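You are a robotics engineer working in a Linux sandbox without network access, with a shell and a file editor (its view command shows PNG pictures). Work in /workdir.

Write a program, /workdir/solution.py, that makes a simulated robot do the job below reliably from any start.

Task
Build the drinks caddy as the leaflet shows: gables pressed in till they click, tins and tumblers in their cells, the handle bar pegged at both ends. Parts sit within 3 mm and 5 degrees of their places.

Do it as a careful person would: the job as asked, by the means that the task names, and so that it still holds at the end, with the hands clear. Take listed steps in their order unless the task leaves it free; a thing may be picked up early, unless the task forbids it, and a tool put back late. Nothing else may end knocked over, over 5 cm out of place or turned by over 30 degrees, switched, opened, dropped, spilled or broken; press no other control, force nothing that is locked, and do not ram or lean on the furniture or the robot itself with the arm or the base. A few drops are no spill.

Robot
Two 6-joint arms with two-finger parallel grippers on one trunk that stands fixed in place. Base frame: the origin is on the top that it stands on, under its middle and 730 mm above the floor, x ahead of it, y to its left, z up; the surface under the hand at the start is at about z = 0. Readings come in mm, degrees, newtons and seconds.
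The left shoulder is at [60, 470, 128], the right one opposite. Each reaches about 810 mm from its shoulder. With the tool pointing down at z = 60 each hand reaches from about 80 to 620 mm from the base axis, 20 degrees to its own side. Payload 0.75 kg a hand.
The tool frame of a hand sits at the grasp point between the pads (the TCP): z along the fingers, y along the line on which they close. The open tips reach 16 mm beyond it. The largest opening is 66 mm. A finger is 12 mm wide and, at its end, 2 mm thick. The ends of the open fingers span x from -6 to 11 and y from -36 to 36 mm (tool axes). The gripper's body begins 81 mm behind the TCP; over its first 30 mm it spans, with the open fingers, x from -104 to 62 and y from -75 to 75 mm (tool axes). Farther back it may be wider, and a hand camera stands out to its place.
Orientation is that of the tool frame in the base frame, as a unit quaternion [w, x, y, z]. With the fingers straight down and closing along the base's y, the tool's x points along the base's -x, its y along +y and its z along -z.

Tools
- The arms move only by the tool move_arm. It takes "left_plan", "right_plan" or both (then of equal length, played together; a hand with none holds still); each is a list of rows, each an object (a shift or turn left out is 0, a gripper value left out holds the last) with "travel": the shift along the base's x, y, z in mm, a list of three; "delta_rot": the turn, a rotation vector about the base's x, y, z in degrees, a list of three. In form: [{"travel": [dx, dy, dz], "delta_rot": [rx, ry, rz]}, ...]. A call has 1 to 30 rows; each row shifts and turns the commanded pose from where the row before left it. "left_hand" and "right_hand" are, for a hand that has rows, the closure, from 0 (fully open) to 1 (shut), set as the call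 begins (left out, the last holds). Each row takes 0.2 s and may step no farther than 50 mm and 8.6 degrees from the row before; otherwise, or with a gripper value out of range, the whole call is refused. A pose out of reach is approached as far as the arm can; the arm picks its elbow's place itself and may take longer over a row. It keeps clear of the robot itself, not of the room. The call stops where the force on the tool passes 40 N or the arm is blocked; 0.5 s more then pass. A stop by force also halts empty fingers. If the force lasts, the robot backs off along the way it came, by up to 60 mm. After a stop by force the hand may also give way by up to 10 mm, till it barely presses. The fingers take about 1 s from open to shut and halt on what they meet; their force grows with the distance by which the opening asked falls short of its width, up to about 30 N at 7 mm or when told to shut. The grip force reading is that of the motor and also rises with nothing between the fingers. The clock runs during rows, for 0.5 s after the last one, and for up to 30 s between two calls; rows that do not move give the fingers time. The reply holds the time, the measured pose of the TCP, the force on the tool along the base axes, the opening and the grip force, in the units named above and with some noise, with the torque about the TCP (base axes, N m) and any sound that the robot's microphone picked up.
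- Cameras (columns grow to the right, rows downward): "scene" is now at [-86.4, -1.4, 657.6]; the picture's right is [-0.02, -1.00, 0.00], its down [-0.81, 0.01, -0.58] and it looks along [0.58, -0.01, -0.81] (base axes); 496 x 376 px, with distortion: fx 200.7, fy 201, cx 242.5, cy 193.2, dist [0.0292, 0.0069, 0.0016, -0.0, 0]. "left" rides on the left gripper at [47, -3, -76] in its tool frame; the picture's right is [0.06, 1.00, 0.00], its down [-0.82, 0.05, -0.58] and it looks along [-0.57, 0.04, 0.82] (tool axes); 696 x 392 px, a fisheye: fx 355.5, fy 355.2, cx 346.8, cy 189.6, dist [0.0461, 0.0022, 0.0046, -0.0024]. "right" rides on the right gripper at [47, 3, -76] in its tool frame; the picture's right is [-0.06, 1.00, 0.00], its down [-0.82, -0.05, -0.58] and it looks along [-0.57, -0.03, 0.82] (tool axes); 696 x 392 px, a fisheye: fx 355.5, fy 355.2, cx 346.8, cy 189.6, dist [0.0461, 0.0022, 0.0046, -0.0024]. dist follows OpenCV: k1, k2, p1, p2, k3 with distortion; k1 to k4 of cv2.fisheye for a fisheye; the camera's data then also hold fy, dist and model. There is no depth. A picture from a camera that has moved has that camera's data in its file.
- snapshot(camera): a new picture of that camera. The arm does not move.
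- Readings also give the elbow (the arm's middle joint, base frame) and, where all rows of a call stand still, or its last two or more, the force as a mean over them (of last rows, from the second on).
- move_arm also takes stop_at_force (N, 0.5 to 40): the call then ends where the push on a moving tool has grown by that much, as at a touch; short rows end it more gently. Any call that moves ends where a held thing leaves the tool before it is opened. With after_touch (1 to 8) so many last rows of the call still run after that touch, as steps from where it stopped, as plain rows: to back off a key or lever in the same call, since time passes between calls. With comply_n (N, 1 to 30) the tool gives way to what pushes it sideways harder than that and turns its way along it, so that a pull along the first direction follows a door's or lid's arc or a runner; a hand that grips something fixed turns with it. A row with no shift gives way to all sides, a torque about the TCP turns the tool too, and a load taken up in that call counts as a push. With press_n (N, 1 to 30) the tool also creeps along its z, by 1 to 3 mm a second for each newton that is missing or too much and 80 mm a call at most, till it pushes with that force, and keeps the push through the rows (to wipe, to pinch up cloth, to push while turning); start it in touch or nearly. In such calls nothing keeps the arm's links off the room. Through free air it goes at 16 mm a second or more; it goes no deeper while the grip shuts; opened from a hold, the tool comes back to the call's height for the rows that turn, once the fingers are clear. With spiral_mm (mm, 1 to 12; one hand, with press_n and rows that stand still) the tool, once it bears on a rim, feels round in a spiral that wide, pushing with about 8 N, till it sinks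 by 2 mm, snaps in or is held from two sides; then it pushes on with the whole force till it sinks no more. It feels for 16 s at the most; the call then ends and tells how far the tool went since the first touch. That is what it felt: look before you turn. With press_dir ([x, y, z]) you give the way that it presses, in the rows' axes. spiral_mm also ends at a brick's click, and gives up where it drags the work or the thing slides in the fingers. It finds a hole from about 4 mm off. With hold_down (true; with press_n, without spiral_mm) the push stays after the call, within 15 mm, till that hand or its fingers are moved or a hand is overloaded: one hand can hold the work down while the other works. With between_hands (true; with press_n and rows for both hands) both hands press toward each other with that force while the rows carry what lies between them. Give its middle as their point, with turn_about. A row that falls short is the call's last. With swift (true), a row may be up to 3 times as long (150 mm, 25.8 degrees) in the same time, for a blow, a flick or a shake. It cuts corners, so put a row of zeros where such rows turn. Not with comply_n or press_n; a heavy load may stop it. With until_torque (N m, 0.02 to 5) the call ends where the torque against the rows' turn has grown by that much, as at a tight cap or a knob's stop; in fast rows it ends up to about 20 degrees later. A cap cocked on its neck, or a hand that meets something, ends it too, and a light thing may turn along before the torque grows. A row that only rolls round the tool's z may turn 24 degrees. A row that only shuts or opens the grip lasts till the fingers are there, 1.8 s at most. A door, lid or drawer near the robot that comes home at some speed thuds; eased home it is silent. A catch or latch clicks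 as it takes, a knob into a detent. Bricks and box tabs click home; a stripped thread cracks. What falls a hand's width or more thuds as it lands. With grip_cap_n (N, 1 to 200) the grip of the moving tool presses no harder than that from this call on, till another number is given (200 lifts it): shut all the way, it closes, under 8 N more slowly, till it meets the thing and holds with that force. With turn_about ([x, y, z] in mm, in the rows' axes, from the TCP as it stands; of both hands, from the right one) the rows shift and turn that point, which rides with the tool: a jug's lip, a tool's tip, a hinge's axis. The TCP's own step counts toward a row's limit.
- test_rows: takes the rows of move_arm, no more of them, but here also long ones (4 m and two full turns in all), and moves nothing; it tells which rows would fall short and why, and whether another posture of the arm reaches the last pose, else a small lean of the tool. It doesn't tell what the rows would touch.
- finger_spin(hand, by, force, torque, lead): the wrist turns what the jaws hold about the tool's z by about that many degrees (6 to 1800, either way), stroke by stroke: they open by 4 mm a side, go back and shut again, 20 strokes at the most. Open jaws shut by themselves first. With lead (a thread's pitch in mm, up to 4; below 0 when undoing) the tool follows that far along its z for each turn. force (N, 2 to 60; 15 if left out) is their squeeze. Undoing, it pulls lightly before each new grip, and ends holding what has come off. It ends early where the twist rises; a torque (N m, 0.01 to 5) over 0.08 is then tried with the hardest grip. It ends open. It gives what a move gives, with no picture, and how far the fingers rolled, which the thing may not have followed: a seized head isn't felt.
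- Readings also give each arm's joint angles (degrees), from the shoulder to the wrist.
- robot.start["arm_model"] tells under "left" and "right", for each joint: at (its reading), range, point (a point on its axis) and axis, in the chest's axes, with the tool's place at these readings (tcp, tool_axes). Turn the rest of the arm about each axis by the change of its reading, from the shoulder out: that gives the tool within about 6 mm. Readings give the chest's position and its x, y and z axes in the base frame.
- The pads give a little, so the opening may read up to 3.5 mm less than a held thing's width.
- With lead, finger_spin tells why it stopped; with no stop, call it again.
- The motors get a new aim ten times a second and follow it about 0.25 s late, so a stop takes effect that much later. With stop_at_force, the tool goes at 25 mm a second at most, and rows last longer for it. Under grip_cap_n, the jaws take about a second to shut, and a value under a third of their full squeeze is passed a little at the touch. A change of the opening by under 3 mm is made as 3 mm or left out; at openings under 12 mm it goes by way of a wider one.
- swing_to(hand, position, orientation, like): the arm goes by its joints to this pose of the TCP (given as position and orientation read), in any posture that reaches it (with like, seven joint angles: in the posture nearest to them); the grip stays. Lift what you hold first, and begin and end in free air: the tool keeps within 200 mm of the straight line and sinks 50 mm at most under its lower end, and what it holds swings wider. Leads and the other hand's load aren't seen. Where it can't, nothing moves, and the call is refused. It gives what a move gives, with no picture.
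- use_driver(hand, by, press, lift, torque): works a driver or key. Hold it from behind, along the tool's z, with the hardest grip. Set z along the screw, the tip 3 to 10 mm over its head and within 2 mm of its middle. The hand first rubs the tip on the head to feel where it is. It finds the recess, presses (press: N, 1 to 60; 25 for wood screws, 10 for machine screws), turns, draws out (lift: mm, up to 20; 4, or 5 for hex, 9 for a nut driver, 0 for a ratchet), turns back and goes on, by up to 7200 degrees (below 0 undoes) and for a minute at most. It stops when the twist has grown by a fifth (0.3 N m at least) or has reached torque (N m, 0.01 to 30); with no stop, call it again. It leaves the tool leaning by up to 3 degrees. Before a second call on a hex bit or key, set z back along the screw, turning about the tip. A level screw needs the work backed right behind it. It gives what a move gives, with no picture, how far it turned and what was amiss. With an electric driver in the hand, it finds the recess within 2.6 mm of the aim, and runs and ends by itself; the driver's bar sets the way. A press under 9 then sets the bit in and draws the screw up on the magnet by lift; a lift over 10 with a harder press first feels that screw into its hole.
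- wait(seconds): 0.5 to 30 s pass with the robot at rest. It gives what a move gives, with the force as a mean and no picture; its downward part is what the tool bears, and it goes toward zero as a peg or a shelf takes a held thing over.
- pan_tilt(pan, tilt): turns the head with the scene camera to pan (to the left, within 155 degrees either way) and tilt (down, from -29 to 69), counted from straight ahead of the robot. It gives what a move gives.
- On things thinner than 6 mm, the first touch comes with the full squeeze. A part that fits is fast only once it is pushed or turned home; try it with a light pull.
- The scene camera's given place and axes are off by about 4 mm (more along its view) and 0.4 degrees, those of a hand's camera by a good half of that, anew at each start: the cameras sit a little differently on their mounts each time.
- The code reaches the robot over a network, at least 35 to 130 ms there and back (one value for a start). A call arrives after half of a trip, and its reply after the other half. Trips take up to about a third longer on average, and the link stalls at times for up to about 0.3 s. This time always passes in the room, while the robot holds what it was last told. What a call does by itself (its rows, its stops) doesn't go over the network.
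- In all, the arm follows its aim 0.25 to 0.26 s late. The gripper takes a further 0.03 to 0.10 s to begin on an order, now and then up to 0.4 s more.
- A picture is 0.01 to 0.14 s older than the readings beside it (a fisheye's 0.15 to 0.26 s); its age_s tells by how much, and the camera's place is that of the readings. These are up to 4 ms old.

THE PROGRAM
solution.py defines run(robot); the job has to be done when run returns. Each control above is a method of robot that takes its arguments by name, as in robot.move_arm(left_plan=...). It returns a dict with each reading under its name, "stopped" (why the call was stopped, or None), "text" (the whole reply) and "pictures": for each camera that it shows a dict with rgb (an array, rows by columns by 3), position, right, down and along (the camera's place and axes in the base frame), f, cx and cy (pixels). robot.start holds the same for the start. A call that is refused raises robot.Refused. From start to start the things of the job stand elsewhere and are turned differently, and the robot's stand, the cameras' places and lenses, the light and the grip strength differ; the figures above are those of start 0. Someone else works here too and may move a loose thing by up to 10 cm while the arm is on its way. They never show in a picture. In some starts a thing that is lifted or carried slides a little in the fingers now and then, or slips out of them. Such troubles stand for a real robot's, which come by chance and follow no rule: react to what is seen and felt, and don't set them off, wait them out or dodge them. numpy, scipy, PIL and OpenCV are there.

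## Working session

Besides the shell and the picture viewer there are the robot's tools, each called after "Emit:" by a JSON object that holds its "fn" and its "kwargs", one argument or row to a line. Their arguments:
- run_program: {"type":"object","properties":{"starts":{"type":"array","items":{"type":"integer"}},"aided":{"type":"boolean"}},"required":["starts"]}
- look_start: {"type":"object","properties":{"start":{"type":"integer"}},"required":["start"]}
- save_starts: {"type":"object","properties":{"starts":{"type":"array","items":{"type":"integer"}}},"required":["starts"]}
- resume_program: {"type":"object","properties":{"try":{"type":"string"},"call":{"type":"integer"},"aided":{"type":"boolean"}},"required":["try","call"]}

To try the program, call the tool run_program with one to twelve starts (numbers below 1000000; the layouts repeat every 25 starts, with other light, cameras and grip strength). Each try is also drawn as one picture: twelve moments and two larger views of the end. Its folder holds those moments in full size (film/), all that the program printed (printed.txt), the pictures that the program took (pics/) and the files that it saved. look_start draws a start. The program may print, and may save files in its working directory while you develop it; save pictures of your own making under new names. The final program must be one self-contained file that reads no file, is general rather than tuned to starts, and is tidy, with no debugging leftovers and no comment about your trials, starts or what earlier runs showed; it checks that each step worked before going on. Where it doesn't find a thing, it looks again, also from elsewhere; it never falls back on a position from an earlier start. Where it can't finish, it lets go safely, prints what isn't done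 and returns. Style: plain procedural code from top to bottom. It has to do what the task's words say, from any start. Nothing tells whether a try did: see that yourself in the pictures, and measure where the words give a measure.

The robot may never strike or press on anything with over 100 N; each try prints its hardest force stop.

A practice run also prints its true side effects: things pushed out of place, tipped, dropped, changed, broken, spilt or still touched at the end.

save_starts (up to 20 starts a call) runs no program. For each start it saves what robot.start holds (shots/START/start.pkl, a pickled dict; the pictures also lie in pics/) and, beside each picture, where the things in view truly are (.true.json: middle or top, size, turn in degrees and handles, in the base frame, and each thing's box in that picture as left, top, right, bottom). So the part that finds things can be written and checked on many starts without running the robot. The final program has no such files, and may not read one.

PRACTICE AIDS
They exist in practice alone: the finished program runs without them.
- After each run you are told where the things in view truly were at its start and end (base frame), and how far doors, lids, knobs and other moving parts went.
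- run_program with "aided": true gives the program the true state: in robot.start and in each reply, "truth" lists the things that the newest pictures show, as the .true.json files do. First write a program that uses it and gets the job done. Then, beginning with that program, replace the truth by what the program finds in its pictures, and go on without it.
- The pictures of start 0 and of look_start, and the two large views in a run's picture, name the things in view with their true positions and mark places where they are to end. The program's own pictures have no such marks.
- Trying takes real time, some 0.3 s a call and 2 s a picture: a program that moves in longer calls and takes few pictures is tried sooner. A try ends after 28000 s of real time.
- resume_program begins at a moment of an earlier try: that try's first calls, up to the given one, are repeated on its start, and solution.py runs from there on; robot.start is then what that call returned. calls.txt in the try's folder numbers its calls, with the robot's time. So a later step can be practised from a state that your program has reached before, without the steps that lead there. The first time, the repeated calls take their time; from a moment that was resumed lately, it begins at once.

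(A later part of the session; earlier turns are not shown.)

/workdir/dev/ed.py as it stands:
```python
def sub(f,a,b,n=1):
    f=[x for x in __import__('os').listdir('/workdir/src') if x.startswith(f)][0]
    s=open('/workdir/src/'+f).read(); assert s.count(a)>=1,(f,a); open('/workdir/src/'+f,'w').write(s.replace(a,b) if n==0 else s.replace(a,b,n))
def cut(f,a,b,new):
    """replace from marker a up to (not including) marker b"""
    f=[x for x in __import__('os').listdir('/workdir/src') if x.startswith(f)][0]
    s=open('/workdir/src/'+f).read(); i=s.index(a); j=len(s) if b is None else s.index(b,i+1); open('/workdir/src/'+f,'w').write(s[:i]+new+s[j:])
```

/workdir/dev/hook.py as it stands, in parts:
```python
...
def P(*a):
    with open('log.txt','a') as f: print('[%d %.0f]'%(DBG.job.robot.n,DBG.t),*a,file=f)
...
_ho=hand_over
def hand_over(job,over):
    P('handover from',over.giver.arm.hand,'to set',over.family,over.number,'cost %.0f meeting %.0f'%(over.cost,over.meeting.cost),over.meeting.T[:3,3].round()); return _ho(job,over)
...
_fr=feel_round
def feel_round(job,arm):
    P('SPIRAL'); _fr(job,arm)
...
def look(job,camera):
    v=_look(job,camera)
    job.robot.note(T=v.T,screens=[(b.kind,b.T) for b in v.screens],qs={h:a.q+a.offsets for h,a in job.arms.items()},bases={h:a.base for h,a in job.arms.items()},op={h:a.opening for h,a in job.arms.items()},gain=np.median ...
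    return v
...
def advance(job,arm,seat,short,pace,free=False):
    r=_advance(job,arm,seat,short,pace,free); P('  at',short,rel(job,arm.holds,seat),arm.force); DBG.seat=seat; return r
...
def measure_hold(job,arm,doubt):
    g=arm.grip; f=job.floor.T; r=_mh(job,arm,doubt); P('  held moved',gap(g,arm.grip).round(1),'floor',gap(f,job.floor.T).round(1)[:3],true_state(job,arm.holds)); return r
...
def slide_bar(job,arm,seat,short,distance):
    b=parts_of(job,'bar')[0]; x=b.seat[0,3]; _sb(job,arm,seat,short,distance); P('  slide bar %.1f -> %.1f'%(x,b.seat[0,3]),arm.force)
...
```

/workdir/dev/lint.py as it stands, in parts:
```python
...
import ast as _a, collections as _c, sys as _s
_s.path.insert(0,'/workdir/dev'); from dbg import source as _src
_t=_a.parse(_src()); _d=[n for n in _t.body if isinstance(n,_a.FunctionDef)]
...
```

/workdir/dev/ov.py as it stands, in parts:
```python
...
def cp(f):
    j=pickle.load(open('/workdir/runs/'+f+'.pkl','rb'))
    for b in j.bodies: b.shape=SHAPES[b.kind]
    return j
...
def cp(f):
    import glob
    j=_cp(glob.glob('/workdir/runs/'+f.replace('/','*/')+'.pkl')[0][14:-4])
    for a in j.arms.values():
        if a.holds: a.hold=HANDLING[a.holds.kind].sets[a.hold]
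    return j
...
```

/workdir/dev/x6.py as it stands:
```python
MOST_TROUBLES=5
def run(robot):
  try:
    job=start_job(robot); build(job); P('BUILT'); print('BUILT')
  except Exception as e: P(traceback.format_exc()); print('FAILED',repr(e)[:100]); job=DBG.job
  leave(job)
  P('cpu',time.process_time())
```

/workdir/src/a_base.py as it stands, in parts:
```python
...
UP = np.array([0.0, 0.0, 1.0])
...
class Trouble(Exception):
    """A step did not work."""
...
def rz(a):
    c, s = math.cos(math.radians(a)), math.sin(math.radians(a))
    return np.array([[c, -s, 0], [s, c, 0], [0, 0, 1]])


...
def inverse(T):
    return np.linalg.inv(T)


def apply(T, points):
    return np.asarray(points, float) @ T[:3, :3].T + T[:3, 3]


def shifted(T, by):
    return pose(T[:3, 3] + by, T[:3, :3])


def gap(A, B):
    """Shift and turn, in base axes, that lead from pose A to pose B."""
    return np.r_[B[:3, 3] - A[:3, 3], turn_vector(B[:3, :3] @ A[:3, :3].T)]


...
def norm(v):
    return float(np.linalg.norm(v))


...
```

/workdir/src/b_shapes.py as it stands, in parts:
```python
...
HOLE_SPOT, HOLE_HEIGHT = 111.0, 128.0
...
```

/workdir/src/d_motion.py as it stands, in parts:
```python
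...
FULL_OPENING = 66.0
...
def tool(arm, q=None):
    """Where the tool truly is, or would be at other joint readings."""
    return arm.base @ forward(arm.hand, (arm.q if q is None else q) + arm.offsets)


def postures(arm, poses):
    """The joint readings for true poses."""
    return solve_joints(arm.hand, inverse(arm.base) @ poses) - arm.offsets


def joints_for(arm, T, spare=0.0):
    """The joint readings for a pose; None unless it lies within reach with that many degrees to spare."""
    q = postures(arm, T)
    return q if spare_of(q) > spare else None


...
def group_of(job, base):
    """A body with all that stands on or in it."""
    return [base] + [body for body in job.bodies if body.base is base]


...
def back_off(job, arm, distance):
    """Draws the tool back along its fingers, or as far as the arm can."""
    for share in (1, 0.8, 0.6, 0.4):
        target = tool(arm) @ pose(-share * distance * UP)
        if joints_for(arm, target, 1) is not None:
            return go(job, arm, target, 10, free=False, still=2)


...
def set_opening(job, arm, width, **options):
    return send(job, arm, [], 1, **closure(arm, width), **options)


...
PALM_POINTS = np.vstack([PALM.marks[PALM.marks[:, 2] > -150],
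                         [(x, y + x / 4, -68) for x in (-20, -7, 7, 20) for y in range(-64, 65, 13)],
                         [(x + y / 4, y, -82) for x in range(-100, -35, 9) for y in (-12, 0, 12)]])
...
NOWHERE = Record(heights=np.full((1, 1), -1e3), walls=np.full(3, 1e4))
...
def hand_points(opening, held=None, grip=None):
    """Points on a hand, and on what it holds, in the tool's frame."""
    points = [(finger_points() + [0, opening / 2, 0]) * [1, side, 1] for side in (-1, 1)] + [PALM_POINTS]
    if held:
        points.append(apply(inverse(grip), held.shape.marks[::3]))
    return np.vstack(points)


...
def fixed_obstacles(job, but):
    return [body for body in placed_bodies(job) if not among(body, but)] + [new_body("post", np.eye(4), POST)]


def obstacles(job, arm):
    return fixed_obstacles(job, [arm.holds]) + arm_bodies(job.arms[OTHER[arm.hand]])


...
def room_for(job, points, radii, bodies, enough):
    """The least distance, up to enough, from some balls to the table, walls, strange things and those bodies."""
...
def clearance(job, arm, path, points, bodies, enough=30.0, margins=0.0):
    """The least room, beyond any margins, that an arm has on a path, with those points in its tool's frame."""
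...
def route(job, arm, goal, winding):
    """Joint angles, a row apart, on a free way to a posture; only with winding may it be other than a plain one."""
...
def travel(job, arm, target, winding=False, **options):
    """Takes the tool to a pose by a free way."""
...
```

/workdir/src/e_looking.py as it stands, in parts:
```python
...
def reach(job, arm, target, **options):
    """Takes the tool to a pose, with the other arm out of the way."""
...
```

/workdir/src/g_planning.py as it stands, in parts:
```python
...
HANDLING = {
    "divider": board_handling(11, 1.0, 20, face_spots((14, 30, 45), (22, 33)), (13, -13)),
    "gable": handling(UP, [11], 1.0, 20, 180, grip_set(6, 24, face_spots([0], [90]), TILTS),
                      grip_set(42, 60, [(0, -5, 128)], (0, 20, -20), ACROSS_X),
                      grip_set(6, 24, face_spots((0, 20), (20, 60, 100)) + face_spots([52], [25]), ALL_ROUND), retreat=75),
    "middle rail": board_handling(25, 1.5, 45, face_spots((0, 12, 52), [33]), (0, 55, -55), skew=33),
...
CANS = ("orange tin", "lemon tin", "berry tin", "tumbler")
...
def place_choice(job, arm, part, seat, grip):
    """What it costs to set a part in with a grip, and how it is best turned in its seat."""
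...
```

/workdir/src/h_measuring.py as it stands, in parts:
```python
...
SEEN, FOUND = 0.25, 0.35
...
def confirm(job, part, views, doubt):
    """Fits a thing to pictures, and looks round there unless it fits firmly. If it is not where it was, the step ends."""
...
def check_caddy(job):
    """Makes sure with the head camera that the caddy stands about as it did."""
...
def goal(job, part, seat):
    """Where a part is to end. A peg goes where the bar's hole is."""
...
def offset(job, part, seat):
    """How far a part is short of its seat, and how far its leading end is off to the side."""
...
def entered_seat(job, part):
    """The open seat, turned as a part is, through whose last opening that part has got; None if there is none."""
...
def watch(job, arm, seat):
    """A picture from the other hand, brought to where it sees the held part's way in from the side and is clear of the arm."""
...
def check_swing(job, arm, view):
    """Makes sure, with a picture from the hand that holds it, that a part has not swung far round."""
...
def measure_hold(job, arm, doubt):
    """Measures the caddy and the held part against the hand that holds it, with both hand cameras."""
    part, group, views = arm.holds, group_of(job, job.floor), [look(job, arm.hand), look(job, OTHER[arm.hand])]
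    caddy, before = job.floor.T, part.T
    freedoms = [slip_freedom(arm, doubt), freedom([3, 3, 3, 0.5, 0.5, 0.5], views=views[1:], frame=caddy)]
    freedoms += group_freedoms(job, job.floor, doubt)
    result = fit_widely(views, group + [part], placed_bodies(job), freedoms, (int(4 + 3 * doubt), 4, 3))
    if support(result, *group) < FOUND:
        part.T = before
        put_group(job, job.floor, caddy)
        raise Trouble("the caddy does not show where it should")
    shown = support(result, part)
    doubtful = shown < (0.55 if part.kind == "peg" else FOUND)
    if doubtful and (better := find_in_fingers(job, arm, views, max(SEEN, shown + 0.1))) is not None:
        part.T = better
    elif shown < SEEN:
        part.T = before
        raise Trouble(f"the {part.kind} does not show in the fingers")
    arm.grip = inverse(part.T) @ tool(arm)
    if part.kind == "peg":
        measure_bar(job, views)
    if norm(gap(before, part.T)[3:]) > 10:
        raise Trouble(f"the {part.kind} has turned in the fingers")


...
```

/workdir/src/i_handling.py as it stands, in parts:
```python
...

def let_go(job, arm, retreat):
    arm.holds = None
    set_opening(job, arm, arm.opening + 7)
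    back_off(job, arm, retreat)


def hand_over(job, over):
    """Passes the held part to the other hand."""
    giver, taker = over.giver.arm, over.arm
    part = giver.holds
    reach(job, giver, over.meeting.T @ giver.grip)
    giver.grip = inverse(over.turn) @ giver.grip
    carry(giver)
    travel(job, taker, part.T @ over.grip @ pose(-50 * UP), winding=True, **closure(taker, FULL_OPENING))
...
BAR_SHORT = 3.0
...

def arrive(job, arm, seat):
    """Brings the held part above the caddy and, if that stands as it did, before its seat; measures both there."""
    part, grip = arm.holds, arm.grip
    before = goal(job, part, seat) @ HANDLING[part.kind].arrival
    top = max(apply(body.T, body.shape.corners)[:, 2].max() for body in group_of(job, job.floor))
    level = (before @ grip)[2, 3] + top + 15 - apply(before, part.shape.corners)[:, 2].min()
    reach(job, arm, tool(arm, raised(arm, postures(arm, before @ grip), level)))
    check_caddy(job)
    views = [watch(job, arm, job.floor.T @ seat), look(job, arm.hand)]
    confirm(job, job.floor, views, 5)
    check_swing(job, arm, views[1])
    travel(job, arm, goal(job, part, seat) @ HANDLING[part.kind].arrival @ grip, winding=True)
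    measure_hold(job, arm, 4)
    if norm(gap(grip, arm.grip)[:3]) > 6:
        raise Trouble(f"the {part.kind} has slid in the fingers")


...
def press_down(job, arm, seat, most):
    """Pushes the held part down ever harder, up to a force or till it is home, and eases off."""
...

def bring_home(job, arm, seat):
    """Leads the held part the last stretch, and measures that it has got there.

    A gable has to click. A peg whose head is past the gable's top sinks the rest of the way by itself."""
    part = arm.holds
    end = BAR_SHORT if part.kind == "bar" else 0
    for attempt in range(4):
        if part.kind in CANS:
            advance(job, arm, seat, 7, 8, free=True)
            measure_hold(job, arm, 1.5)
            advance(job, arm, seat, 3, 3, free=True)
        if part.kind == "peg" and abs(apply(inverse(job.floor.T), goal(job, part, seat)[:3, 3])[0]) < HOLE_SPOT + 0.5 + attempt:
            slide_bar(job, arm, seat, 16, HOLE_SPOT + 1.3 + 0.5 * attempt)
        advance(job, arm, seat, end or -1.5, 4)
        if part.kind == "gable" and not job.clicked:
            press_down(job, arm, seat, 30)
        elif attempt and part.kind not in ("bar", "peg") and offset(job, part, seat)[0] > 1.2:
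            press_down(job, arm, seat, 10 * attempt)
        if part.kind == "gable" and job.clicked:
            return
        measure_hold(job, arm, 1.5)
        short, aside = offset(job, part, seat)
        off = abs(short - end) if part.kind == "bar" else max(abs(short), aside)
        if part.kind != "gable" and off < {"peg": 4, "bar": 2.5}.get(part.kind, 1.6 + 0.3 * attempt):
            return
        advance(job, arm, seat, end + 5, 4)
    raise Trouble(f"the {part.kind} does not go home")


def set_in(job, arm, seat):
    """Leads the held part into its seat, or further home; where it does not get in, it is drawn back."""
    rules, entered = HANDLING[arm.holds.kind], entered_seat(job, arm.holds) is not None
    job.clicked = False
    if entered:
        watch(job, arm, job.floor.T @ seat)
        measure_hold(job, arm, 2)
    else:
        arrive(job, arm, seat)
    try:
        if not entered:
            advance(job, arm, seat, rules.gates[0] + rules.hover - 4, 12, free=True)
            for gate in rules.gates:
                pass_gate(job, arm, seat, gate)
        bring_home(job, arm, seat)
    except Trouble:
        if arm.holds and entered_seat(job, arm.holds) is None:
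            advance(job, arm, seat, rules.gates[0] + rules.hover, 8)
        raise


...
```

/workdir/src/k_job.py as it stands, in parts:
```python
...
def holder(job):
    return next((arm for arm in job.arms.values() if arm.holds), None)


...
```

```bash
cd /workdir && cat > /tmp/e4.py <<'EOF'
import sys; sys.path.insert(0,'/workdir/dev')
from ed import *
cut('i_','def let_go','def hand_over','''def let_go(job, arm, retreat):
    """Opens the fingers to where they have most room on both sides, and draws them back."""
    def room(opening):
        fingers = hand_points(opening)[:-len(PALM_POINTS)]
        points = apply(tool(arm), np.vstack([fingers - back * UP for back in (0, 10, 20)]))
        return room_for(NOWHERE, points, np.zeros(len(points)), obstacles(job, arm), 5)

    arm.holds = None
    set_opening(job, arm, max((min(arm.opening + more, FULL_OPENING) for more in (7, 9, 11, 13)), key=room))
    back_off(job, arm, retreat)


''')
cut('i_','def arrive','def feel_round','''def above_caddy(job, arm, T):
    """A free pose of the tool near the given one, with the held part above the caddy; that one if there is none."""
    part = arm.holds
    top = max(apply(body.T, body.shape.corners)[:, 2].max() for body in group_of(job, job.floor))
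    rise = max(0, top + 15 - apply(T @ inverse(arm.grip), part.shape.corners)[:, 2].min())
    points, bodies = hand_points(arm.opening, part, arm.grip), fixed_obstacles(job, [part])
    for distance, angle in itertools.product(range(0, 200, 25), range(0, 360, 45)):
        q = joints_for(arm, shifted(T, rz(angle) @ [distance, 0, rise]), 3)
        if q is not None and np.abs(q - postures(arm, T)).max() < 90 and clearance(job, arm, [q], points, bodies) > 8:
            return tool(arm, q)
    return T


def arrive(job, arm, seat):
    """Brings the held part above the caddy and, if that stands as it did, before its seat; measures both there."""
    part, grip, arrival = arm.holds, arm.grip, HANDLING[arm.holds.kind].arrival
    reach(job, arm, above_caddy(job, arm, goal(job, part, seat) @ arrival @ grip))
    check_caddy(job)
    views = [watch(job, arm, job.floor.T @ seat), look(job, arm.hand)]
    confirm(job, job.floor, views, 5)
    check_swing(job, arm, views[1])
    travel(job, arm, goal(job, part, seat) @ arrival @ grip, winding=True)
    measure_hold(job, arm, 4)
    if norm(gap(grip, arm.grip)[:3]) > 6:
        raise Trouble(f"the {part.kind} has slid in the fingers")


''')
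cut('i_','def bring_home','def set_in','''def lower_can(job, arm, seat):
    """Stands the held can in the middle of its cell; if it strays at the touch, it is left just above the floor."""
    for attempt in range(5):
        advance(job, arm, seat, 7, 8, free=True)
        measure_hold(job, arm, 1.5)
        advance(job, arm, seat, 3, 3, free=True)
        if attempt < 2:
            advance(job, arm, seat, -1.5, 4)
        measure_hold(job, arm, 1.5)
        short, aside = offset(job, arm.holds, seat)
        if short < 2.5 + attempt and aside < 1.6 + 0.15 * attempt:
            return
    raise Trouble(f"the {arm.holds.kind} does not go home")


def bring_home(job, arm, seat):
    """Leads the held part the last stretch, and measures that it has got there.

    A gable has to click. A peg whose head is past the gable's top sinks the rest of the way by itself."""
    part = arm.holds
    end = BAR_SHORT if part.kind == "bar" else 0
    for attempt in range(4):
        if part.kind == "peg" and abs(apply(inverse(job.floor.T), goal(job, part, seat)[:3, 3])[0]) < HOLE_SPOT + 0.5 + attempt:
            slide_bar(job, arm, seat, 16, HOLE_SPOT + 1.3 + 0.5 * attempt)
        advance(job, arm, seat, end or -1.5, 4)
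        if part.kind == "gable" and not job.clicked:
            press_down(job, arm, seat, 30)
        elif attempt and part.kind not in ("bar", "peg") and offset(job, part, seat)[0] > 1.2:
            press_down(job, arm, seat, 10 * attempt)
        if part.kind == "gable" and job.clicked:
            return
        measure_hold(job, arm, 1.5)
        short, aside = offset(job, part, seat)
        off = abs(short - end) if part.kind == "bar" else max(abs(short), aside)
        if part.kind != "gable" and off < {"peg": 4, "bar": 2.5}.get(part.kind, 1.6 + 0.3 * attempt):
            return
        advance(job, arm, seat, end + 5, 4)
    raise Trouble(f"the {part.kind} does not go home")


''')
sub('i_','''        bring_home(job, arm, seat)
    except''','''        (lower_can if arm.holds.kind in CANS else bring_home)(job, arm, seat)
    except''')
sub('h_','''    doubtful = shown < (0.55 if part.kind == "peg" else FOUND)
''','''    doubtful = shown < (SEEN if entered_seat(job, part) is not None else 0.55 if part.kind == "peg" else FOUND)
''')
EOF
python /tmp/e4.py; python dev/lint.py; cat >> dev/hook.py <<'EOF'
_lg=let_go
def let_go(job,arm,retreat):
    o=arm.opening; _lg(job,arm,retreat); P('  let go %.1f -> %.1f'%(o,arm.opening))
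EOF
cat > /tmp/p4.py <<'EOF'
import sys; sys.path.insert(0,'/workdir/dev')
from ov import *
job=cp('045_start137/cp_295'); job.failed_picks=[]
arm=holder(job); part=arm.holds; seat=job.plan.seat
seat=seat@place_choice(job,arm,part,seat,arm.grip).turn; grip=arm.grip
T=above_caddy(job,arm,goal(job, part, seat) @ HANDLING[part.kind].arrival@grip); print(T[:3,3],len(route(job,arm,postures(arm,T),True)))
EOF
python /tmp/p4.py; grep -n "raised(" src/*.py | cut -c1-80; sed -n 110,150p src/d_motion.py; python dev/build.py dev/x6.py
```

```text
unused ['FINGER', 'FINGERTIP', 'RIM_SECTION', 'angle']
long 
dups []
[179.44  31.19 220.08] 19
src/d_motion.py:288:def raised(arm, q, level):
src/d_motion.py:304:        yield [raised(arm, start, level), raised(arm, goal, 
src/d_motion.py:307:            yield [q, raised(arm, q, level), raised(arm, goa
            lose_command(arm)
            break
    check_hold(job, arm)
    return reading


def check_hold(job, arm):
    if arm.holds and arm.opening < 0.4 * arm.hold.width:
        part, arm.holds = arm.holds, None
        lose(job, part)
        raise Trouble(f"the {part.kind} slipped out of the fingers")


def group_of(job, base):
    """A body with all that stands on or in it."""
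    return [base] + [body for body in job.bodies if body.base is base]


def lose(job, body):
    """Forgets where a thing is, with all that it carries."""
    body.last_seen, body.base, body.done = body.last_seen if body.T is None else body.T, None, False
    for part in group_of(job, body):
        part.T = None


def lose_command(arm):
    """Where the command is not known, it is taken to be the one that holds the arm where it is."""
    arm.side = np.zeros(6)
    arm.lag[12:] = arm.lag_cov[12:, :] = arm.lag_cov[:, 12:] = 0
    arm.lag_cov[12:, 12:] = np.diag(LAG_SPREAD[12:]) ** 2
    arm.command = command_for(arm, arm.q, arm.side)


def eased(size):
    """The shares of a way at which rows end, easing in and out; at full speed it would take size rows."""
    count = math.ceil(size) + (2 if size > 1 else 0)
    speeds = np.minimum(1, np.minimum(np.arange(1, count + 1) / 2, np.arange(count, 0, -1) ** 2 / 6))
    return np.cumsum(speeds) / speeds.sum()


def line(arm, A, B, pace):
```

Emit:
{"fn": "run_program", "kwargs": {
  "starts": [137,139,143,144,146,147,148,149,150,151]
}}

```text
start 137: the program ran to its end; ended at 1331 s after 676 calls; force stops 0; side effects: none; picture: runs/046_start137/film.png
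truly, at the start (base frame, mm): caddy floor middle [317.0, 87.0, 6.0], turned -1.0 degrees; divider middle [268.0, 308.0, 41.0], turned -88.0 degrees; side rail middle [98.0, -161.0, 35.0], turned -92.0 degrees; handle peg middle [240.0, -78.0, 18.0], turned 89.0 degrees; divider middle [269.0, 263.0, 41.0], turned -88.0 degrees; side rail middle [143.0, -162.0, 35.0], turned -92.0 degrees; handle peg middle [393.0, -231.0, 26.0], turned 157.0 degrees; middle rail middle [188.0, -164.0, 35.0], turned -92.0 degrees; handle bar middle [488.0, 68.0, 8.0], turned 94.0 degrees; orange powder tin middle [435.0, 337.0, 44.0], turned 80.0 degrees; steel tumbler middle [344.0, -105.0, 42.0], turned 154.0 degrees; lemon powder tin middle [403.0, 251.0, 44.0], turned 112.0 degrees; steel tumbler middle [501.0, -196.0, 42.0], turned 132.0 degrees; berry powder tin middle [400.0, 568.0, 44.0], turned 47.0 degrees; steel tumbler middle [583.0, -303.0, 42.0], turned 83.0 degrees; gable middle [265.0, 398.0, 89.0], turned -88.0 degrees
truly, at the end (base frame, mm): caddy floor middle [197.0, 82.0, 6.0], turned 79.0 degrees; divider middle [204.0, 115.0, 32.0], turned 79.0 degrees; side rail middle [262.0, 69.0, 37.0], turned -101.0 degrees; handle peg middle [219.0, 190.0, 148.0], turned 4.0 degrees; divider middle [191.0, 50.0, 32.0], turned -101.0 degrees; side rail middle [132.0, 95.0, 37.0], turned -101.0 degrees; handle peg middle [176.0, -28.0, 148.0], turned -89.0 degrees; middle rail middle [197.0, 82.0, 37.0], turned -101.0 degrees; handle bar middle [197.0, 81.0, 140.0], turned 79.0 degrees; orange powder tin middle [242.0, 140.0, 56.0], turned 149.0 degrees; steel tumbler middle [178.0, 153.0, 54.0], turned -122.0 degrees; lemon powder tin middle [230.0, 75.0, 56.0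], turned -55.0 degrees; steel tumbler middle [151.0, 24.0, 54.0], turned 81.0 degrees; berry powder tin middle [216.0, 10.0, 56.0], turned -146.0 degrees; steel tumbler middle [165.0, 89.0, 54.0], turned 109.0 degrees; gable middle [217.0, 179.0, 80.0], turned -101.0 degrees
BUILT

start 139: the program ran to its end; ended at 1495 s after 758 calls; force stops 0; side effects: none; picture: runs/046_start139/film.png
truly, at the start (base frame, mm): caddy floor middle [239.0, 158.0, 6.0], turned -177.0 degrees; divider middle [261.0, 334.0, 41.0], turned -94.0 degrees; side rail middle [119.0, -190.0, 35.0], turned -85.0 degrees; handle peg middle [231.0, -117.0, 18.0], turned 180.0 degrees; divider middle [258.0, 289.0, 41.0], turned -94.0 degrees; side rail middle [164.0, -186.0, 35.0], turned -85.0 degrees; handle peg middle [245.0, -223.0, 40.0], turned -1.0 degrees; middle rail middle [209.0, -182.0, 35.0], turned -85.0 degrees; handle bar middle [404.0, 68.0, 8.0], turned -96.0 degrees; orange powder tin middle [528.0, 418.0, 44.0], turned 108.0 degrees; steel tumbler middle [355.0, -107.0, 42.0], turned -176.0 degrees; lemon powder tin middle [409.0, 308.0, 44.0], turned 55.0 degrees; steel tumbler middle [483.0, -109.0, 42.0], turned -164.0 degrees; berry powder tin middle [408.0, 418.0, 44.0], turned 141.0 degrees; steel tumbler middle [536.0, -326.0, 42.0], turned -49.0 degrees; gable middle [268.0, 423.0, 89.0], turned -94.0 degrees
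truly, at the end (base frame, mm): caddy floor middle [187.0, 60.0, 6.0], turned -101.0 degrees; divider middle [194.0, 93.0, 32.0], turned 79.0 degrees; side rail middle [122.0, 73.0, 37.0], turned 79.0 degrees; handle peg middle [208.0, 169.0, 148.0], turned -116.0 degrees; divider middle [181.0, 28.0, 32.0], turned -101.0 degrees; side rail middle [252.0, 48.0, 37.0], turned -101.0 degrees; handle peg middle [166.0, -50.0, 148.0], turned -40.0 degrees; middle rail middle [188.0, 61.0, 37.0], turned -101.0 degrees; handle bar middle [187.0, 59.0, 140.0], turned -101.0 degrees; orange powder tin middle [142.0, 1.0, 56.0], turned 32.0 degrees; steel tumbler middle [207.0, -11.0, 54.0], turned -66.0 degrees; lemon powder tin middle [154.0, 67.0, 56.0], turned 128.0 degrees; steel tumbler middle [233.0, 118.0, 54.0], turned -71.0 degrees; berry powder tin middle [168.0, 133.0, 56.0], turned -114.0 degrees; steel tumbler middle [220.0, 54.0, 54.0], turned 84.0 degrees; gable middle [168.0, -37.0, 80.0], turned -101.0 degrees
Trying again: the side rail slipped out of the fingers.
Trying again: the berry tin is out of reach with this grip.
Trying again: the berry tin is off its place.
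Trying again: the peg has slid in the fingers.
BUILT

start 143: the program crashed; ended at 1096 s after 513 calls; force stops 0; side effects: caddy side1 is still touched; picture: runs/046_start143/film.png
truly, at the start (base frame, mm): caddy floor middle [285.0, -4.0, 6.0], turned -105.0 degrees; divider middle [161.0, 245.0, 41.0], turned -82.0 degrees; side rail middle [212.0, -321.0, 35.0], turned -79.0 degrees; handle peg middle [361.0, -225.0, 26.0], turned -160.0 degrees; divider middle [168.0, 201.0, 41.0], turned -82.0 degrees; side rail middle [256.0, -312.0, 35.0], turned -79.0 degrees; handle peg middle [410.0, -381.0, 26.0], turned 9.0 degrees; middle rail middle [300.0, -304.0, 35.0], turned -79.0 degrees; handle bar middle [466.0, -4.0, 8.0], turned 71.0 degrees; orange powder tin middle [468.0, 270.0, 44.0], turned -121.0 degrees; steel tumbler middle [438.0, -212.0, 42.0], turned -10.0 degrees; lemon powder tin middle [382.0, 218.0, 44.0], turned -91.0 degrees; steel tumbler middle [573.0, -303.0, 42.0], turned -16.0 degrees; berry powder tin middle [318.0, 341.0, 44.0], turned 46.0 degrees; steel tumbler middle [595.0, -401.0, 42.0], turned -132.0 degrees; gable middle [148.0, 334.0, 89.0], turned -82.0 degrees
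truly, at the end (base frame, mm): caddy floor middle [296.0, 363.0, 263.0], turned 169.0 degrees; divider middle [256.0, 365.0, 279.0], turned -11.0 degrees; side rail middle [278.0, 294.0, 281.0], turned 170.0 degrees; handle peg middle [361.0, -225.0, 26.0], turned -160.0 degrees; divider middle [320.0, 354.0, 295.0], turned -11.0 degrees; side rail middle [290.0, 421.0, 322.0], turned 169.0 degrees; handle peg middle [410.0, -381.0, 26.0], turned 9.0 degrees; middle rail middle [287.0, 358.0, 292.0], turned -11.0 degrees; handle bar middle [466.0, -4.0, 8.0], turned 71.0 degrees; orange powder tin middle [468.0, 270.0, 44.0], turned -121.0 degrees; steel tumbler middle [438.0, -212.0, 42.0], turned -10.0 degrees; lemon powder tin middle [382.0, 218.0, 44.0], turned -91.0 degrees; steel tumbler middle [573.0, -303.0, 42.0], turned -16.0 degrees; berry powder tin middle [318.0, 341.0, 44.0], turned 46.0 degrees; steel tumbler middle [595.0, -401.0, 42.0], turned -132.0 degrees; gable middle [371.0, 335.0, 358.0], turned -11.0 degrees
Trying again: the divider slipped out of the fingers.
Trying again: the gable is gone from its place.
Trying again: the side rail does not go home.
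Trying again: the side rail does not go home.
Trying again: the side rail does not go home.
Trying again: the caddy is not where it was.
Trying again: the caddy is not to be seen.
FAILED Trouble('the caddy is not to be seen')
Traceback (most recent call last):
  File "solution.py", line 2931, in run
    leave(job)
    ~~~~~^^^^^
  File "solution.py", line 2766, in leave
    set_aside(job, arm)
    ~~~~~~~~~^^^^^^^^^^
  File "solution.py", line 2372, in set_aside
    if entered_seat(job, part) is not None:
       ~~~~~~~~~~~~^^^^^^^^^^^
  File "solution.py", line 1990, in entered_seat
    seat = min(seat @ rules.turns, key=lambda T: norm(gap(job.floor.T @ T, part.T)[3:]))
  File "solution.py", line 1990, in <lambda>
    seat = min(seat @ rules.turns, key=lambda T: norm(gap(job.floor.T @ T, part.T)[3:]))
                                                          ~~~~~~~~~~~~^~~
ValueError: matmul: Input operand 0 does not have enough dimensions (has 0, gufunc core with signature (n?,k),(k,m?)->(n?,m?) requires 1)

start 144: the program ran to its end; ended at 1393 s after 747 calls; force stops 0; side effects: none; picture: runs/046_start144/film.png
truly, at the start (base frame, mm): caddy floor middle [223.0, 91.0, 6.0], turned -117.0 degrees; divider middle [247.0, 356.0, 41.0], turned -113.0 degrees; side rail middle [160.0, -257.0, 35.0], turned -64.0 degrees; handle peg middle [375.0, -21.0, 26.0], turned 157.0 degrees; divider middle [229.0, 315.0, 41.0], turned -113.0 degrees; side rail middle [201.0, -238.0, 35.0], turned -64.0 degrees; handle peg middle [299.0, -223.0, 40.0], turned 116.0 degrees; middle rail middle [241.0, -218.0, 35.0], turned -64.0 degrees; handle bar middle [429.0, 72.0, 8.0], turned -99.0 degrees; orange powder tin middle [481.0, 380.0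, 44.0], turned 4.0 degrees; steel tumbler middle [451.0, -98.0, 42.0], turned 88.0 degrees; lemon powder tin middle [458.0, 282.0, 44.0], turned -149.0 degrees; steel tumbler middle [431.0, -201.0, 42.0], turned 98.0 degrees; berry powder tin middle [432.0, 469.0, 44.0], turned -78.0 degrees; steel tumbler middle [513.0, -249.0, 42.0], turned -105.0 degrees; gable middle [282.0, 439.0, 89.0], turned -113.0 degrees
truly, at the end (base frame, mm): caddy floor middle [226.0, 42.0, 6.0], turned -130.0 degrees; divider middle [205.0, 17.0, 32.0], turned 50.0 degrees; side rail middle [176.0, 85.0, 37.0], turned 50.0 degrees; handle peg middle [154.0, -43.0, 148.0], turned 166.0 degrees; divider middle [248.0, 67.0, 32.0], turned -130.0 degrees; side rail middle [277.0, -1.0, 37.0], turned -130.0 degrees; handle peg middle [298.0, 126.0, 148.0], turned 47.0 degrees; middle rail middle [226.0, 42.0, 37.0], turned -130.0 degrees; handle bar middle [226.0, 41.0, 140.0], turned -130.0 degrees; orange powder tin middle [159.0, 13.0, 56.0], turned 79.0 degrees; steel tumbler middle [294.0, 71.0, 54.0], turned 104.0 degrees; lemon powder tin middle [201.0, 62.0, 56.0], turned 173.0 degrees; steel tumbler middle [208.0, -28.0, 54.0], turned -70.0 degrees; berry powder tin middle [243.0, 115.0, 56.0], turned 6.0 degrees; steel tumbler middle [251.0, 20.0, 54.0], turned -42.0 degrees; gable middle [162.0, -34.0, 80.0], turned 50.0 degrees
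Trying again: the tumbler is off its place.
BUILT

start 146: the program ran to its end; ended at 1540 s after 648 calls; force stops 0; side effects: none; picture: runs/046_start146/film.png
truly, at the start (base frame, mm): caddy floor middle [247.0, -10.0, 6.0], turned -97.0 degrees; divider middle [223.0, 266.0, 41.0], turned -65.0 degrees; side rail middle [208.0, -291.0, 35.0], turned -84.0 degrees; handle peg middle [359.0, -215.0, 13.0], turned 86.0 degrees; divider middle [242.0, 225.0, 41.0], turned -65.0 degrees; side rail middle [253.0, -286.0, 35.0], turned -84.0 degrees; handle peg middle [327.0, -255.0, 40.0], turned -146.0 degrees; middle rail middle [297.0, -281.0, 35.0], turned -84.0 degrees; handle bar middle [470.0, 11.0, 8.0], turned -106.0 degrees; orange powder tin middle [586.0, 264.0, 44.0], turned 124.0 degrees; steel tumbler middle [467.0, -201.0, 42.0], turned 120.0 degrees; lemon powder tin middle [380.0, 178.0, 44.0], turned -95.0 degrees; steel tumbler middle [439.0, -311.0, 42.0], turned -75.0 degrees; berry powder tin middle [459.0, 306.0, 44.0], turned -162.0 degrees; steel tumbler middle [546.0, -328.0, 42.0], turned -110.0 degrees; gable middle [185.0, 347.0, 89.0], turned -65.0 degrees
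truly, at the end (base frame, mm): caddy floor middle [216.0, 0.0, 6.0], turned -118.0 degrees; divider middle [201.0, -29.0, 32.0], turned 62.0 degrees; side rail middle [233.0, -284.0, 34.0], turned -84.0 degrees; handle peg middle [367.0, -210.0, 12.0], turned 83.0 degrees; divider middle [232.0, 30.0, 32.0], turned 62.0 degrees; side rail middle [261.0, -280.0, 35.0], turned -84.0 degrees; handle peg middle [309.0, -251.0, 34.0], turned -86.0 degrees; middle rail middle [217.0, 1.0, 37.0], turned -118.0 degrees; handle bar middle [470.0, 11.0, 8.0], turned -106.0 degrees; orange powder tin middle [586.0, 264.0, 44.0], turned 124.0 degrees; steel tumbler middle [467.0, -201.0, 42.0], turned 120.0 degrees; lemon powder tin middle [380.0, 178.0, 44.0], turned -95.0 degrees; steel tumbler middle [439.0, -311.0, 42.0], turned -75.0 degrees; berry powder tin middle [459.0, 306.0, 44.0], turned -162.0 degrees; steel tumbler middle [546.0, -328.0, 42.0], turned -110.0 degrees; gable middle [169.0, -87.0, 80.0], turned -118.0 degrees
Trying again: the side rail slipped out of the fingers.
Trying again: the fingers did not get the side rail.
Trying again: the fingers did not get the side rail.
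Trying again: the fingers did not get the side rail.
Trying again: the rail rack is gone from its place.
FAILED Trouble('no arm can get at the side rail')

start 147: the program ran to its end; ended at 1310 s after 709 calls; force stops 0; side effects: none; picture: runs/046_start147/film.png
truly, at the start (base frame, mm): caddy floor middle [284.0, -22.0, 6.0], turned -83.0 degrees; divider middle [258.0, 196.0, 41.0], turned -79.0 degrees; side rail middle [170.0, -290.0, 35.0], turned -80.0 degrees; handle peg middle [303.0, -236.0, 40.0], turned 100.0 degrees; divider middle [266.0, 152.0, 41.0], turned -79.0 degrees; side rail middle [215.0, -282.0, 35.0], turned -80.0 degrees; handle peg middle [287.0, -312.0, 33.0], turned 83.0 degrees; middle rail middle [257.0, -275.0, 35.0], turned -80.0 degrees; handle bar middle [423.0, 15.0, 8.0], turned -94.0 degrees; orange powder tin middle [446.0, 272.0, 44.0], turned -180.0 degrees; steel tumbler middle [398.0, -235.0, 42.0], turned 77.0 degrees; lemon powder tin middle [481.0, 114.0, 44.0], turned -1.0 degrees; steel tumbler middle [559.0, -337.0, 42.0], turned -177.0 degrees; berry powder tin middle [456.0, 361.0, 44.0], turned 10.0 degrees; steel tumbler middle [408.0, -399.0, 42.0], turned -15.0 degrees; gable middle [240.0, 285.0, 89.0], turned -79.0 degrees
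truly, at the end (base frame, mm): caddy floor middle [256.0, -20.0, 6.0], turned -139.0 degrees; divider middle [230.0, -42.0, 32.0], turned -139.0 degrees; side rail middle [212.0, 30.0, 37.0], turned 41.0 degrees; handle peg middle [171.0, -93.0, 148.0], turned 23.0 degrees; divider middle [281.0, 2.0, 32.0], turned -139.0 degrees; side rail middle [299.0, -70.0, 37.0], turned -139.0 degrees; handle peg middle [340.0, 51.0, 148.0], turned -55.0 degrees; middle rail middle [255.0, -20.0, 37.0], turned -139.0 degrees; handle bar middle [255.0, -20.0, 140.0], turned -139.0 degrees; orange powder tin middle [183.0, -38.0, 56.0], turned 77.0 degrees; steel tumbler middle [277.0, -43.0, 54.0], turned 93.0 degrees; lemon powder tin middle [233.0, 4.0, 56.0], turned -73.0 degrees; steel tumbler middle [327.0, -3.0, 54.0], turned -157.0 degrees; berry powder tin middle [285.0, 49.0, 56.0], turned -14.0 degrees; steel tumbler middle [227.0, -87.0, 54.0], turned 86.0 degrees; gable middle [180.0, -85.0, 80.0], turned 40.0 degrees
BUILT

start 148: the program ran to its end; ended at 1343 s after 699 calls; force stops 0; side effects: none; picture: runs/046_start148/film.png
truly, at the start (base frame, mm): caddy floor middle [271.0, 31.0, 6.0], turned -74.0 degrees; divider middle [247.0, 264.0, 41.0], turned -91.0 degrees; side rail middle [141.0, -240.0, 35.0], turned -106.0 degrees; handle peg middle [303.0, -262.0, 26.0], turned 71.0 degrees; divider middle [246.0, 219.0, 41.0], turned -91.0 degrees; side rail middle [184.0, -252.0, 35.0], turned -106.0 degrees; handle peg middle [389.0, -280.0, 26.0], turned -70.0 degrees; middle rail middle [228.0, -264.0, 35.0], turned -106.0 degrees; handle bar middle [453.0, 49.0, 8.0], turned -80.0 degrees; orange powder tin middle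 [446.0, 317.0, 44.0], turned -99.0 degrees; steel tumbler middle [397.0, -208.0, 42.0], turned 177.0 degrees; lemon powder tin middle [391.0, 230.0, 44.0], turned 82.0 degrees; steel tumbler middle [524.0, -237.0, 42.0], turned 59.0 degrees; berry powder tin middle [499.0, 420.0, 44.0], turned 37.0 degrees; steel tumbler middle [478.0, -347.0, 42.0], turned 84.0 degrees; gable middle [249.0, 354.0, 89.0], turned -91.0 degrees
truly, at the end (base frame, mm): caddy floor middle [216.0, 17.0, 6.0], turned -119.0 degrees; divider middle [200.0, -12.0, 32.0], turned -119.0 degrees; side rail middle [159.0, 49.0, 37.0], turned -119.0 degrees; handle peg middle [163.0, -81.0, 148.0], turned 143.0 degrees; divider middle [233.0, 46.0, 32.0], turned 61.0 degrees; side rail middle [274.0, -15.0, 37.0], turned -119.0 degrees; handle peg middle [271.0, 114.0, 148.0], turned 17.0 degrees; middle rail middle [216.0, 17.0, 37.0], turned -119.0 degrees; handle bar middle [217.0, 17.0, 140.0], turned -119.0 degrees; orange powder tin middle [157.0, -26.0, 56.0], turned 144.0 degrees; steel tumbler middle [213.0, -56.0, 54.0], turned -81.0 degrees; lemon powder tin middle [187.0, 33.0, 56.0], turned -53.0 degrees; steel tumbler middle [277.0, 58.0, 54.0], turned 156.0 degrees; berry powder tin middle [220.0, 90.0, 56.0], turned -152.0 degrees; steel tumbler middle [246.0, 2.0, 54.0], turned 140.0 degrees; gable middle [265.0, 104.0, 80.0], turned -119.0 degrees
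Trying again: the tumbler is gone from its place.
Trying again: the tumbler is off its place.
Trying again: the fingers met something on their way to the tumbler.
Trying again: the fingers met something on their way to the tumbler.
BUILT

start 149: the program ran to its end; ended at 1299 s after 703 calls; force stops 0; side effects: none; picture: runs/046_start149/film.png
truly, at the start (base frame, mm): caddy floor middle [260.0, -1.0, 6.0], turned -10.0 degrees; divider middle [222.0, 212.0, 41.0], turned -81.0 degrees; side rail middle [215.0, -273.0, 35.0], turned -82.0 degrees; handle peg middle [349.0, -224.0, 40.0], turned 98.0 degrees; divider middle [229.0, 168.0, 41.0], turned -81.0 degrees; side rail middle [259.0, -267.0, 35.0], turned -82.0 degrees; handle peg middle [338.0, -277.0, 39.0], turned -162.0 degrees; middle rail middle [304.0, -261.0, 35.0], turned -82.0 degrees; handle bar middle [464.0, 14.0, 8.0], turned -90.0 degrees; orange powder tin middle [400.0, 288.0, 44.0], turned 114.0 degrees; steel tumbler middle [435.0, -201.0, 42.0], turned 71.0 degrees; lemon powder tin middle [385.0, 184.0, 44.0], turned 127.0 degrees; steel tumbler middle [469.0, -286.0, 42.0], turned 76.0 degrees; berry powder tin middle [501.0, 355.0, 44.0], turned -76.0 degrees; steel tumbler middle [552.0, -396.0, 42.0], turned -122.0 degrees; gable middle [207.0, 301.0, 89.0], turned -81.0 degrees
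truly, at the end (base frame, mm): caddy floor middle [230.0, -3.0, 6.0], turned 46.0 degrees; divider middle [253.0, 21.0, 32.0], turned -134.0 degrees; side rail middle [182.0, 43.0, 37.0], turned 46.0 degrees; handle peg middle [307.0, 77.0, 148.0], turned 151.0 degrees; divider middle [207.0, -26.0, 32.0], turned 46.0 degrees; side rail middle [278.0, -48.0, 37.0], turned -134.0 degrees; handle peg middle [153.0, -83.0, 148.0], turned 76.0 degrees; middle rail middle [231.0, -3.0, 37.0], turned 46.0 degrees; handle bar middle [230.0, -3.0, 140.0], turned -134.0 degrees; orange powder tin middle [161.0, -27.0, 56.0], turned 121.0 degrees; steel tumbler middle [208.0, -72.0, 54.0], turned -101.0 degrees; lemon powder tin middle [207.0, 22.0, 56.0], turned 3.0 degrees; steel tumbler middle [254.0, -24.0, 54.0], turned 107.0 degrees; berry powder tin middle [251.0, 69.0, 56.0], turned -99.0 degrees; steel tumbler middle [301.0, 22.0, 54.0], turned -96.0 degrees; gable middle [299.0, 69.0, 80.0], turned 46.0 degrees
Trying again: the peg is gone from its place.
BUILT

start 150: the program ran to its end; ended at 126 s after 38 calls; force stops 0; side effects: none; picture: runs/046_start150/film.png
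truly, at the start (base frame, mm): caddy floor middle [196.0, 36.0, 6.0], turned 177.0 degrees; divider middle [141.0, 242.0, 41.0], turned -99.0 degrees; side rail middle [155.0, -209.0, 35.0], turned -92.0 degrees; handle peg middle [270.0, -195.0, 18.0], turned -3.0 degrees; divider middle [134.0, 197.0, 41.0], turned -99.0 degrees; side rail middle [200.0, -210.0, 35.0], turned -92.0 degrees; handle peg middle [315.0, -269.0, 26.0], turned -180.0 degrees; middle rail middle [245.0, -211.0, 35.0], turned -92.0 degrees; handle bar middle [425.0, -28.0, 8.0], turned -117.0 degrees; orange powder tin middle [554.0, 280.0, 44.0], turned -34.0 degrees; steel tumbler middle [448.0, -196.0, 42.0], turned -24.0 degrees; lemon powder tin middle [416.0, 171.0, 44.0], turned -154.0 degrees; steel tumbler middle [453.0, -287.0, 42.0], turned 87.0 degrees; berry powder tin middle [312.0, 287.0, 44.0], turned -35.0 degrees; steel tumbler middle [358.0, -410.0, 42.0], turned 135.0 degrees; gable middle [156.0, 330.0, 89.0], turned -99.0 degrees
truly, at the end (base frame, mm): caddy floor middle [196.0, 36.0, 6.0], turned 177.0 degrees; divider middle [141.0, 242.0, 41.0], turned -99.0 degrees; side rail middle [155.0, -209.0, 35.0], turned -92.0 degrees; handle peg middle [270.0, -195.0, 18.0], turned -3.0 degrees; divider middle [134.0, 197.0, 41.0], turned -99.0 degrees; side rail middle [200.0, -210.0, 35.0], turned -92.0 degrees; handle peg middle [315.0, -269.0, 26.0], turned -180.0 degrees; middle rail middle [245.0, -211.0, 35.0], turned -92.0 degrees; handle bar middle [425.0, -28.0, 8.0], turned -117.0 degrees; orange powder tin middle [554.0, 280.0, 44.0], turned -34.0 degrees; steel tumbler middle [448.0, -196.0, 42.0], turned -24.0 degrees; lemon powder tin middle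 [416.0, 171.0, 44.0], turned -154.0 degrees; steel tumbler middle [453.0, -287.0, 42.0], turned 87.0 degrees; berry powder tin middle [312.0, 287.0, 44.0], turned -35.0 degrees; steel tumbler middle [358.0, -410.0, 42.0], turned 135.0 degrees; gable middle [156.0, 330.0, 89.0], turned -99.0 degrees
Trying again: the caddy's floor or a rack of its parts is not to be seen.
Trying again: the caddy's floor or a rack of its parts is not to be seen.
Trying again: the caddy's floor or a rack of its parts is not to be seen.
FAILED Trouble("the caddy's floor or a rack of its parts is not to be seen")

start 151: the program ran to its end; ended at 1381 s after 725 calls; force stops 0; side effects: none; picture: runs/046_start151/film.png
truly, at the start (base frame, mm): caddy floor middle [256.0, 7.0, 6.0], turned -158.0 degrees; divider middle [228.0, 238.0, 41.0], turned -102.0 degrees; side rail middle [126.0, -258.0, 35.0], turned -92.0 degrees; handle peg middle [381.0, -292.0, 26.0], turned 34.0 degrees; divider middle [219.0, 194.0, 41.0], turned -102.0 degrees; side rail middle [171.0, -259.0, 35.0], turned -92.0 degrees; handle peg middle [265.0, -292.0, 40.0], turned 88.0 degrees; middle rail middle [216.0, -260.0, 35.0], turned -92.0 degrees; handle bar middle [452.0, -31.0, 8.0], turned -99.0 degrees; orange powder tin middle [462.0, 298.0, 44.0], turned 59.0 degrees; steel tumbler middle [401.0, -212.0, 42.0], turned 91.0 degrees; lemon powder tin middle [403.0, 210.0, 44.0], turned -41.0 degrees; steel tumbler middle [445.0, -287.0, 42.0], turned 0.0 degrees; berry powder tin middle [350.0, 415.0, 44.0], turned 18.0 degrees; steel tumbler middle [539.0, -355.0, 42.0], turned -4.0 degrees; gable middle [246.0, 326.0, 89.0], turned -102.0 degrees
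truly, at the end (base frame, mm): caddy floor middle [262.0, -8.0, 6.0], turned -133.0 degrees; divider middle [285.0, 16.0, 32.0], turned 47.0 degrees; side rail middle [310.0, -53.0, 37.0], turned -133.0 degrees; handle peg middle [339.0, 74.0, 148.0], turned -28.0 degrees; divider middle [239.0, -32.0, 32.0], turned -133.0 degrees; side rail middle [214.0, 37.0, 37.0], turned -133.0 degrees; handle peg middle [186.0, -88.0, 148.0], turned 173.0 degrees; middle rail middle [262.0, -8.0, 37.0], turned -133.0 degrees; handle bar middle [263.0, -7.0, 140.0], turned -133.0 degrees; orange powder tin middle [193.0, -35.0, 56.0], turned -54.0 degrees; steel tumbler middle [287.0, -29.0, 54.0], turned 104.0 degrees; lemon powder tin middle [237.0, 14.0, 56.0], turned -17.0 degrees; steel tumbler middle [241.0, -78.0, 54.0], turned -152.0 degrees; berry powder tin middle [283.0, 65.0, 56.0], turned -141.0 degrees; steel tumbler middle [331.0, 18.0, 54.0], turned 4.0 degrees; gable middle [194.0, -81.0, 80.0], turned 47.0 degrees
Trying again: the gable has slid in the fingers.
Trying again: the gable has slid in the fingers.
Trying again: the orange tin has slid in the fingers.
BUILT
```

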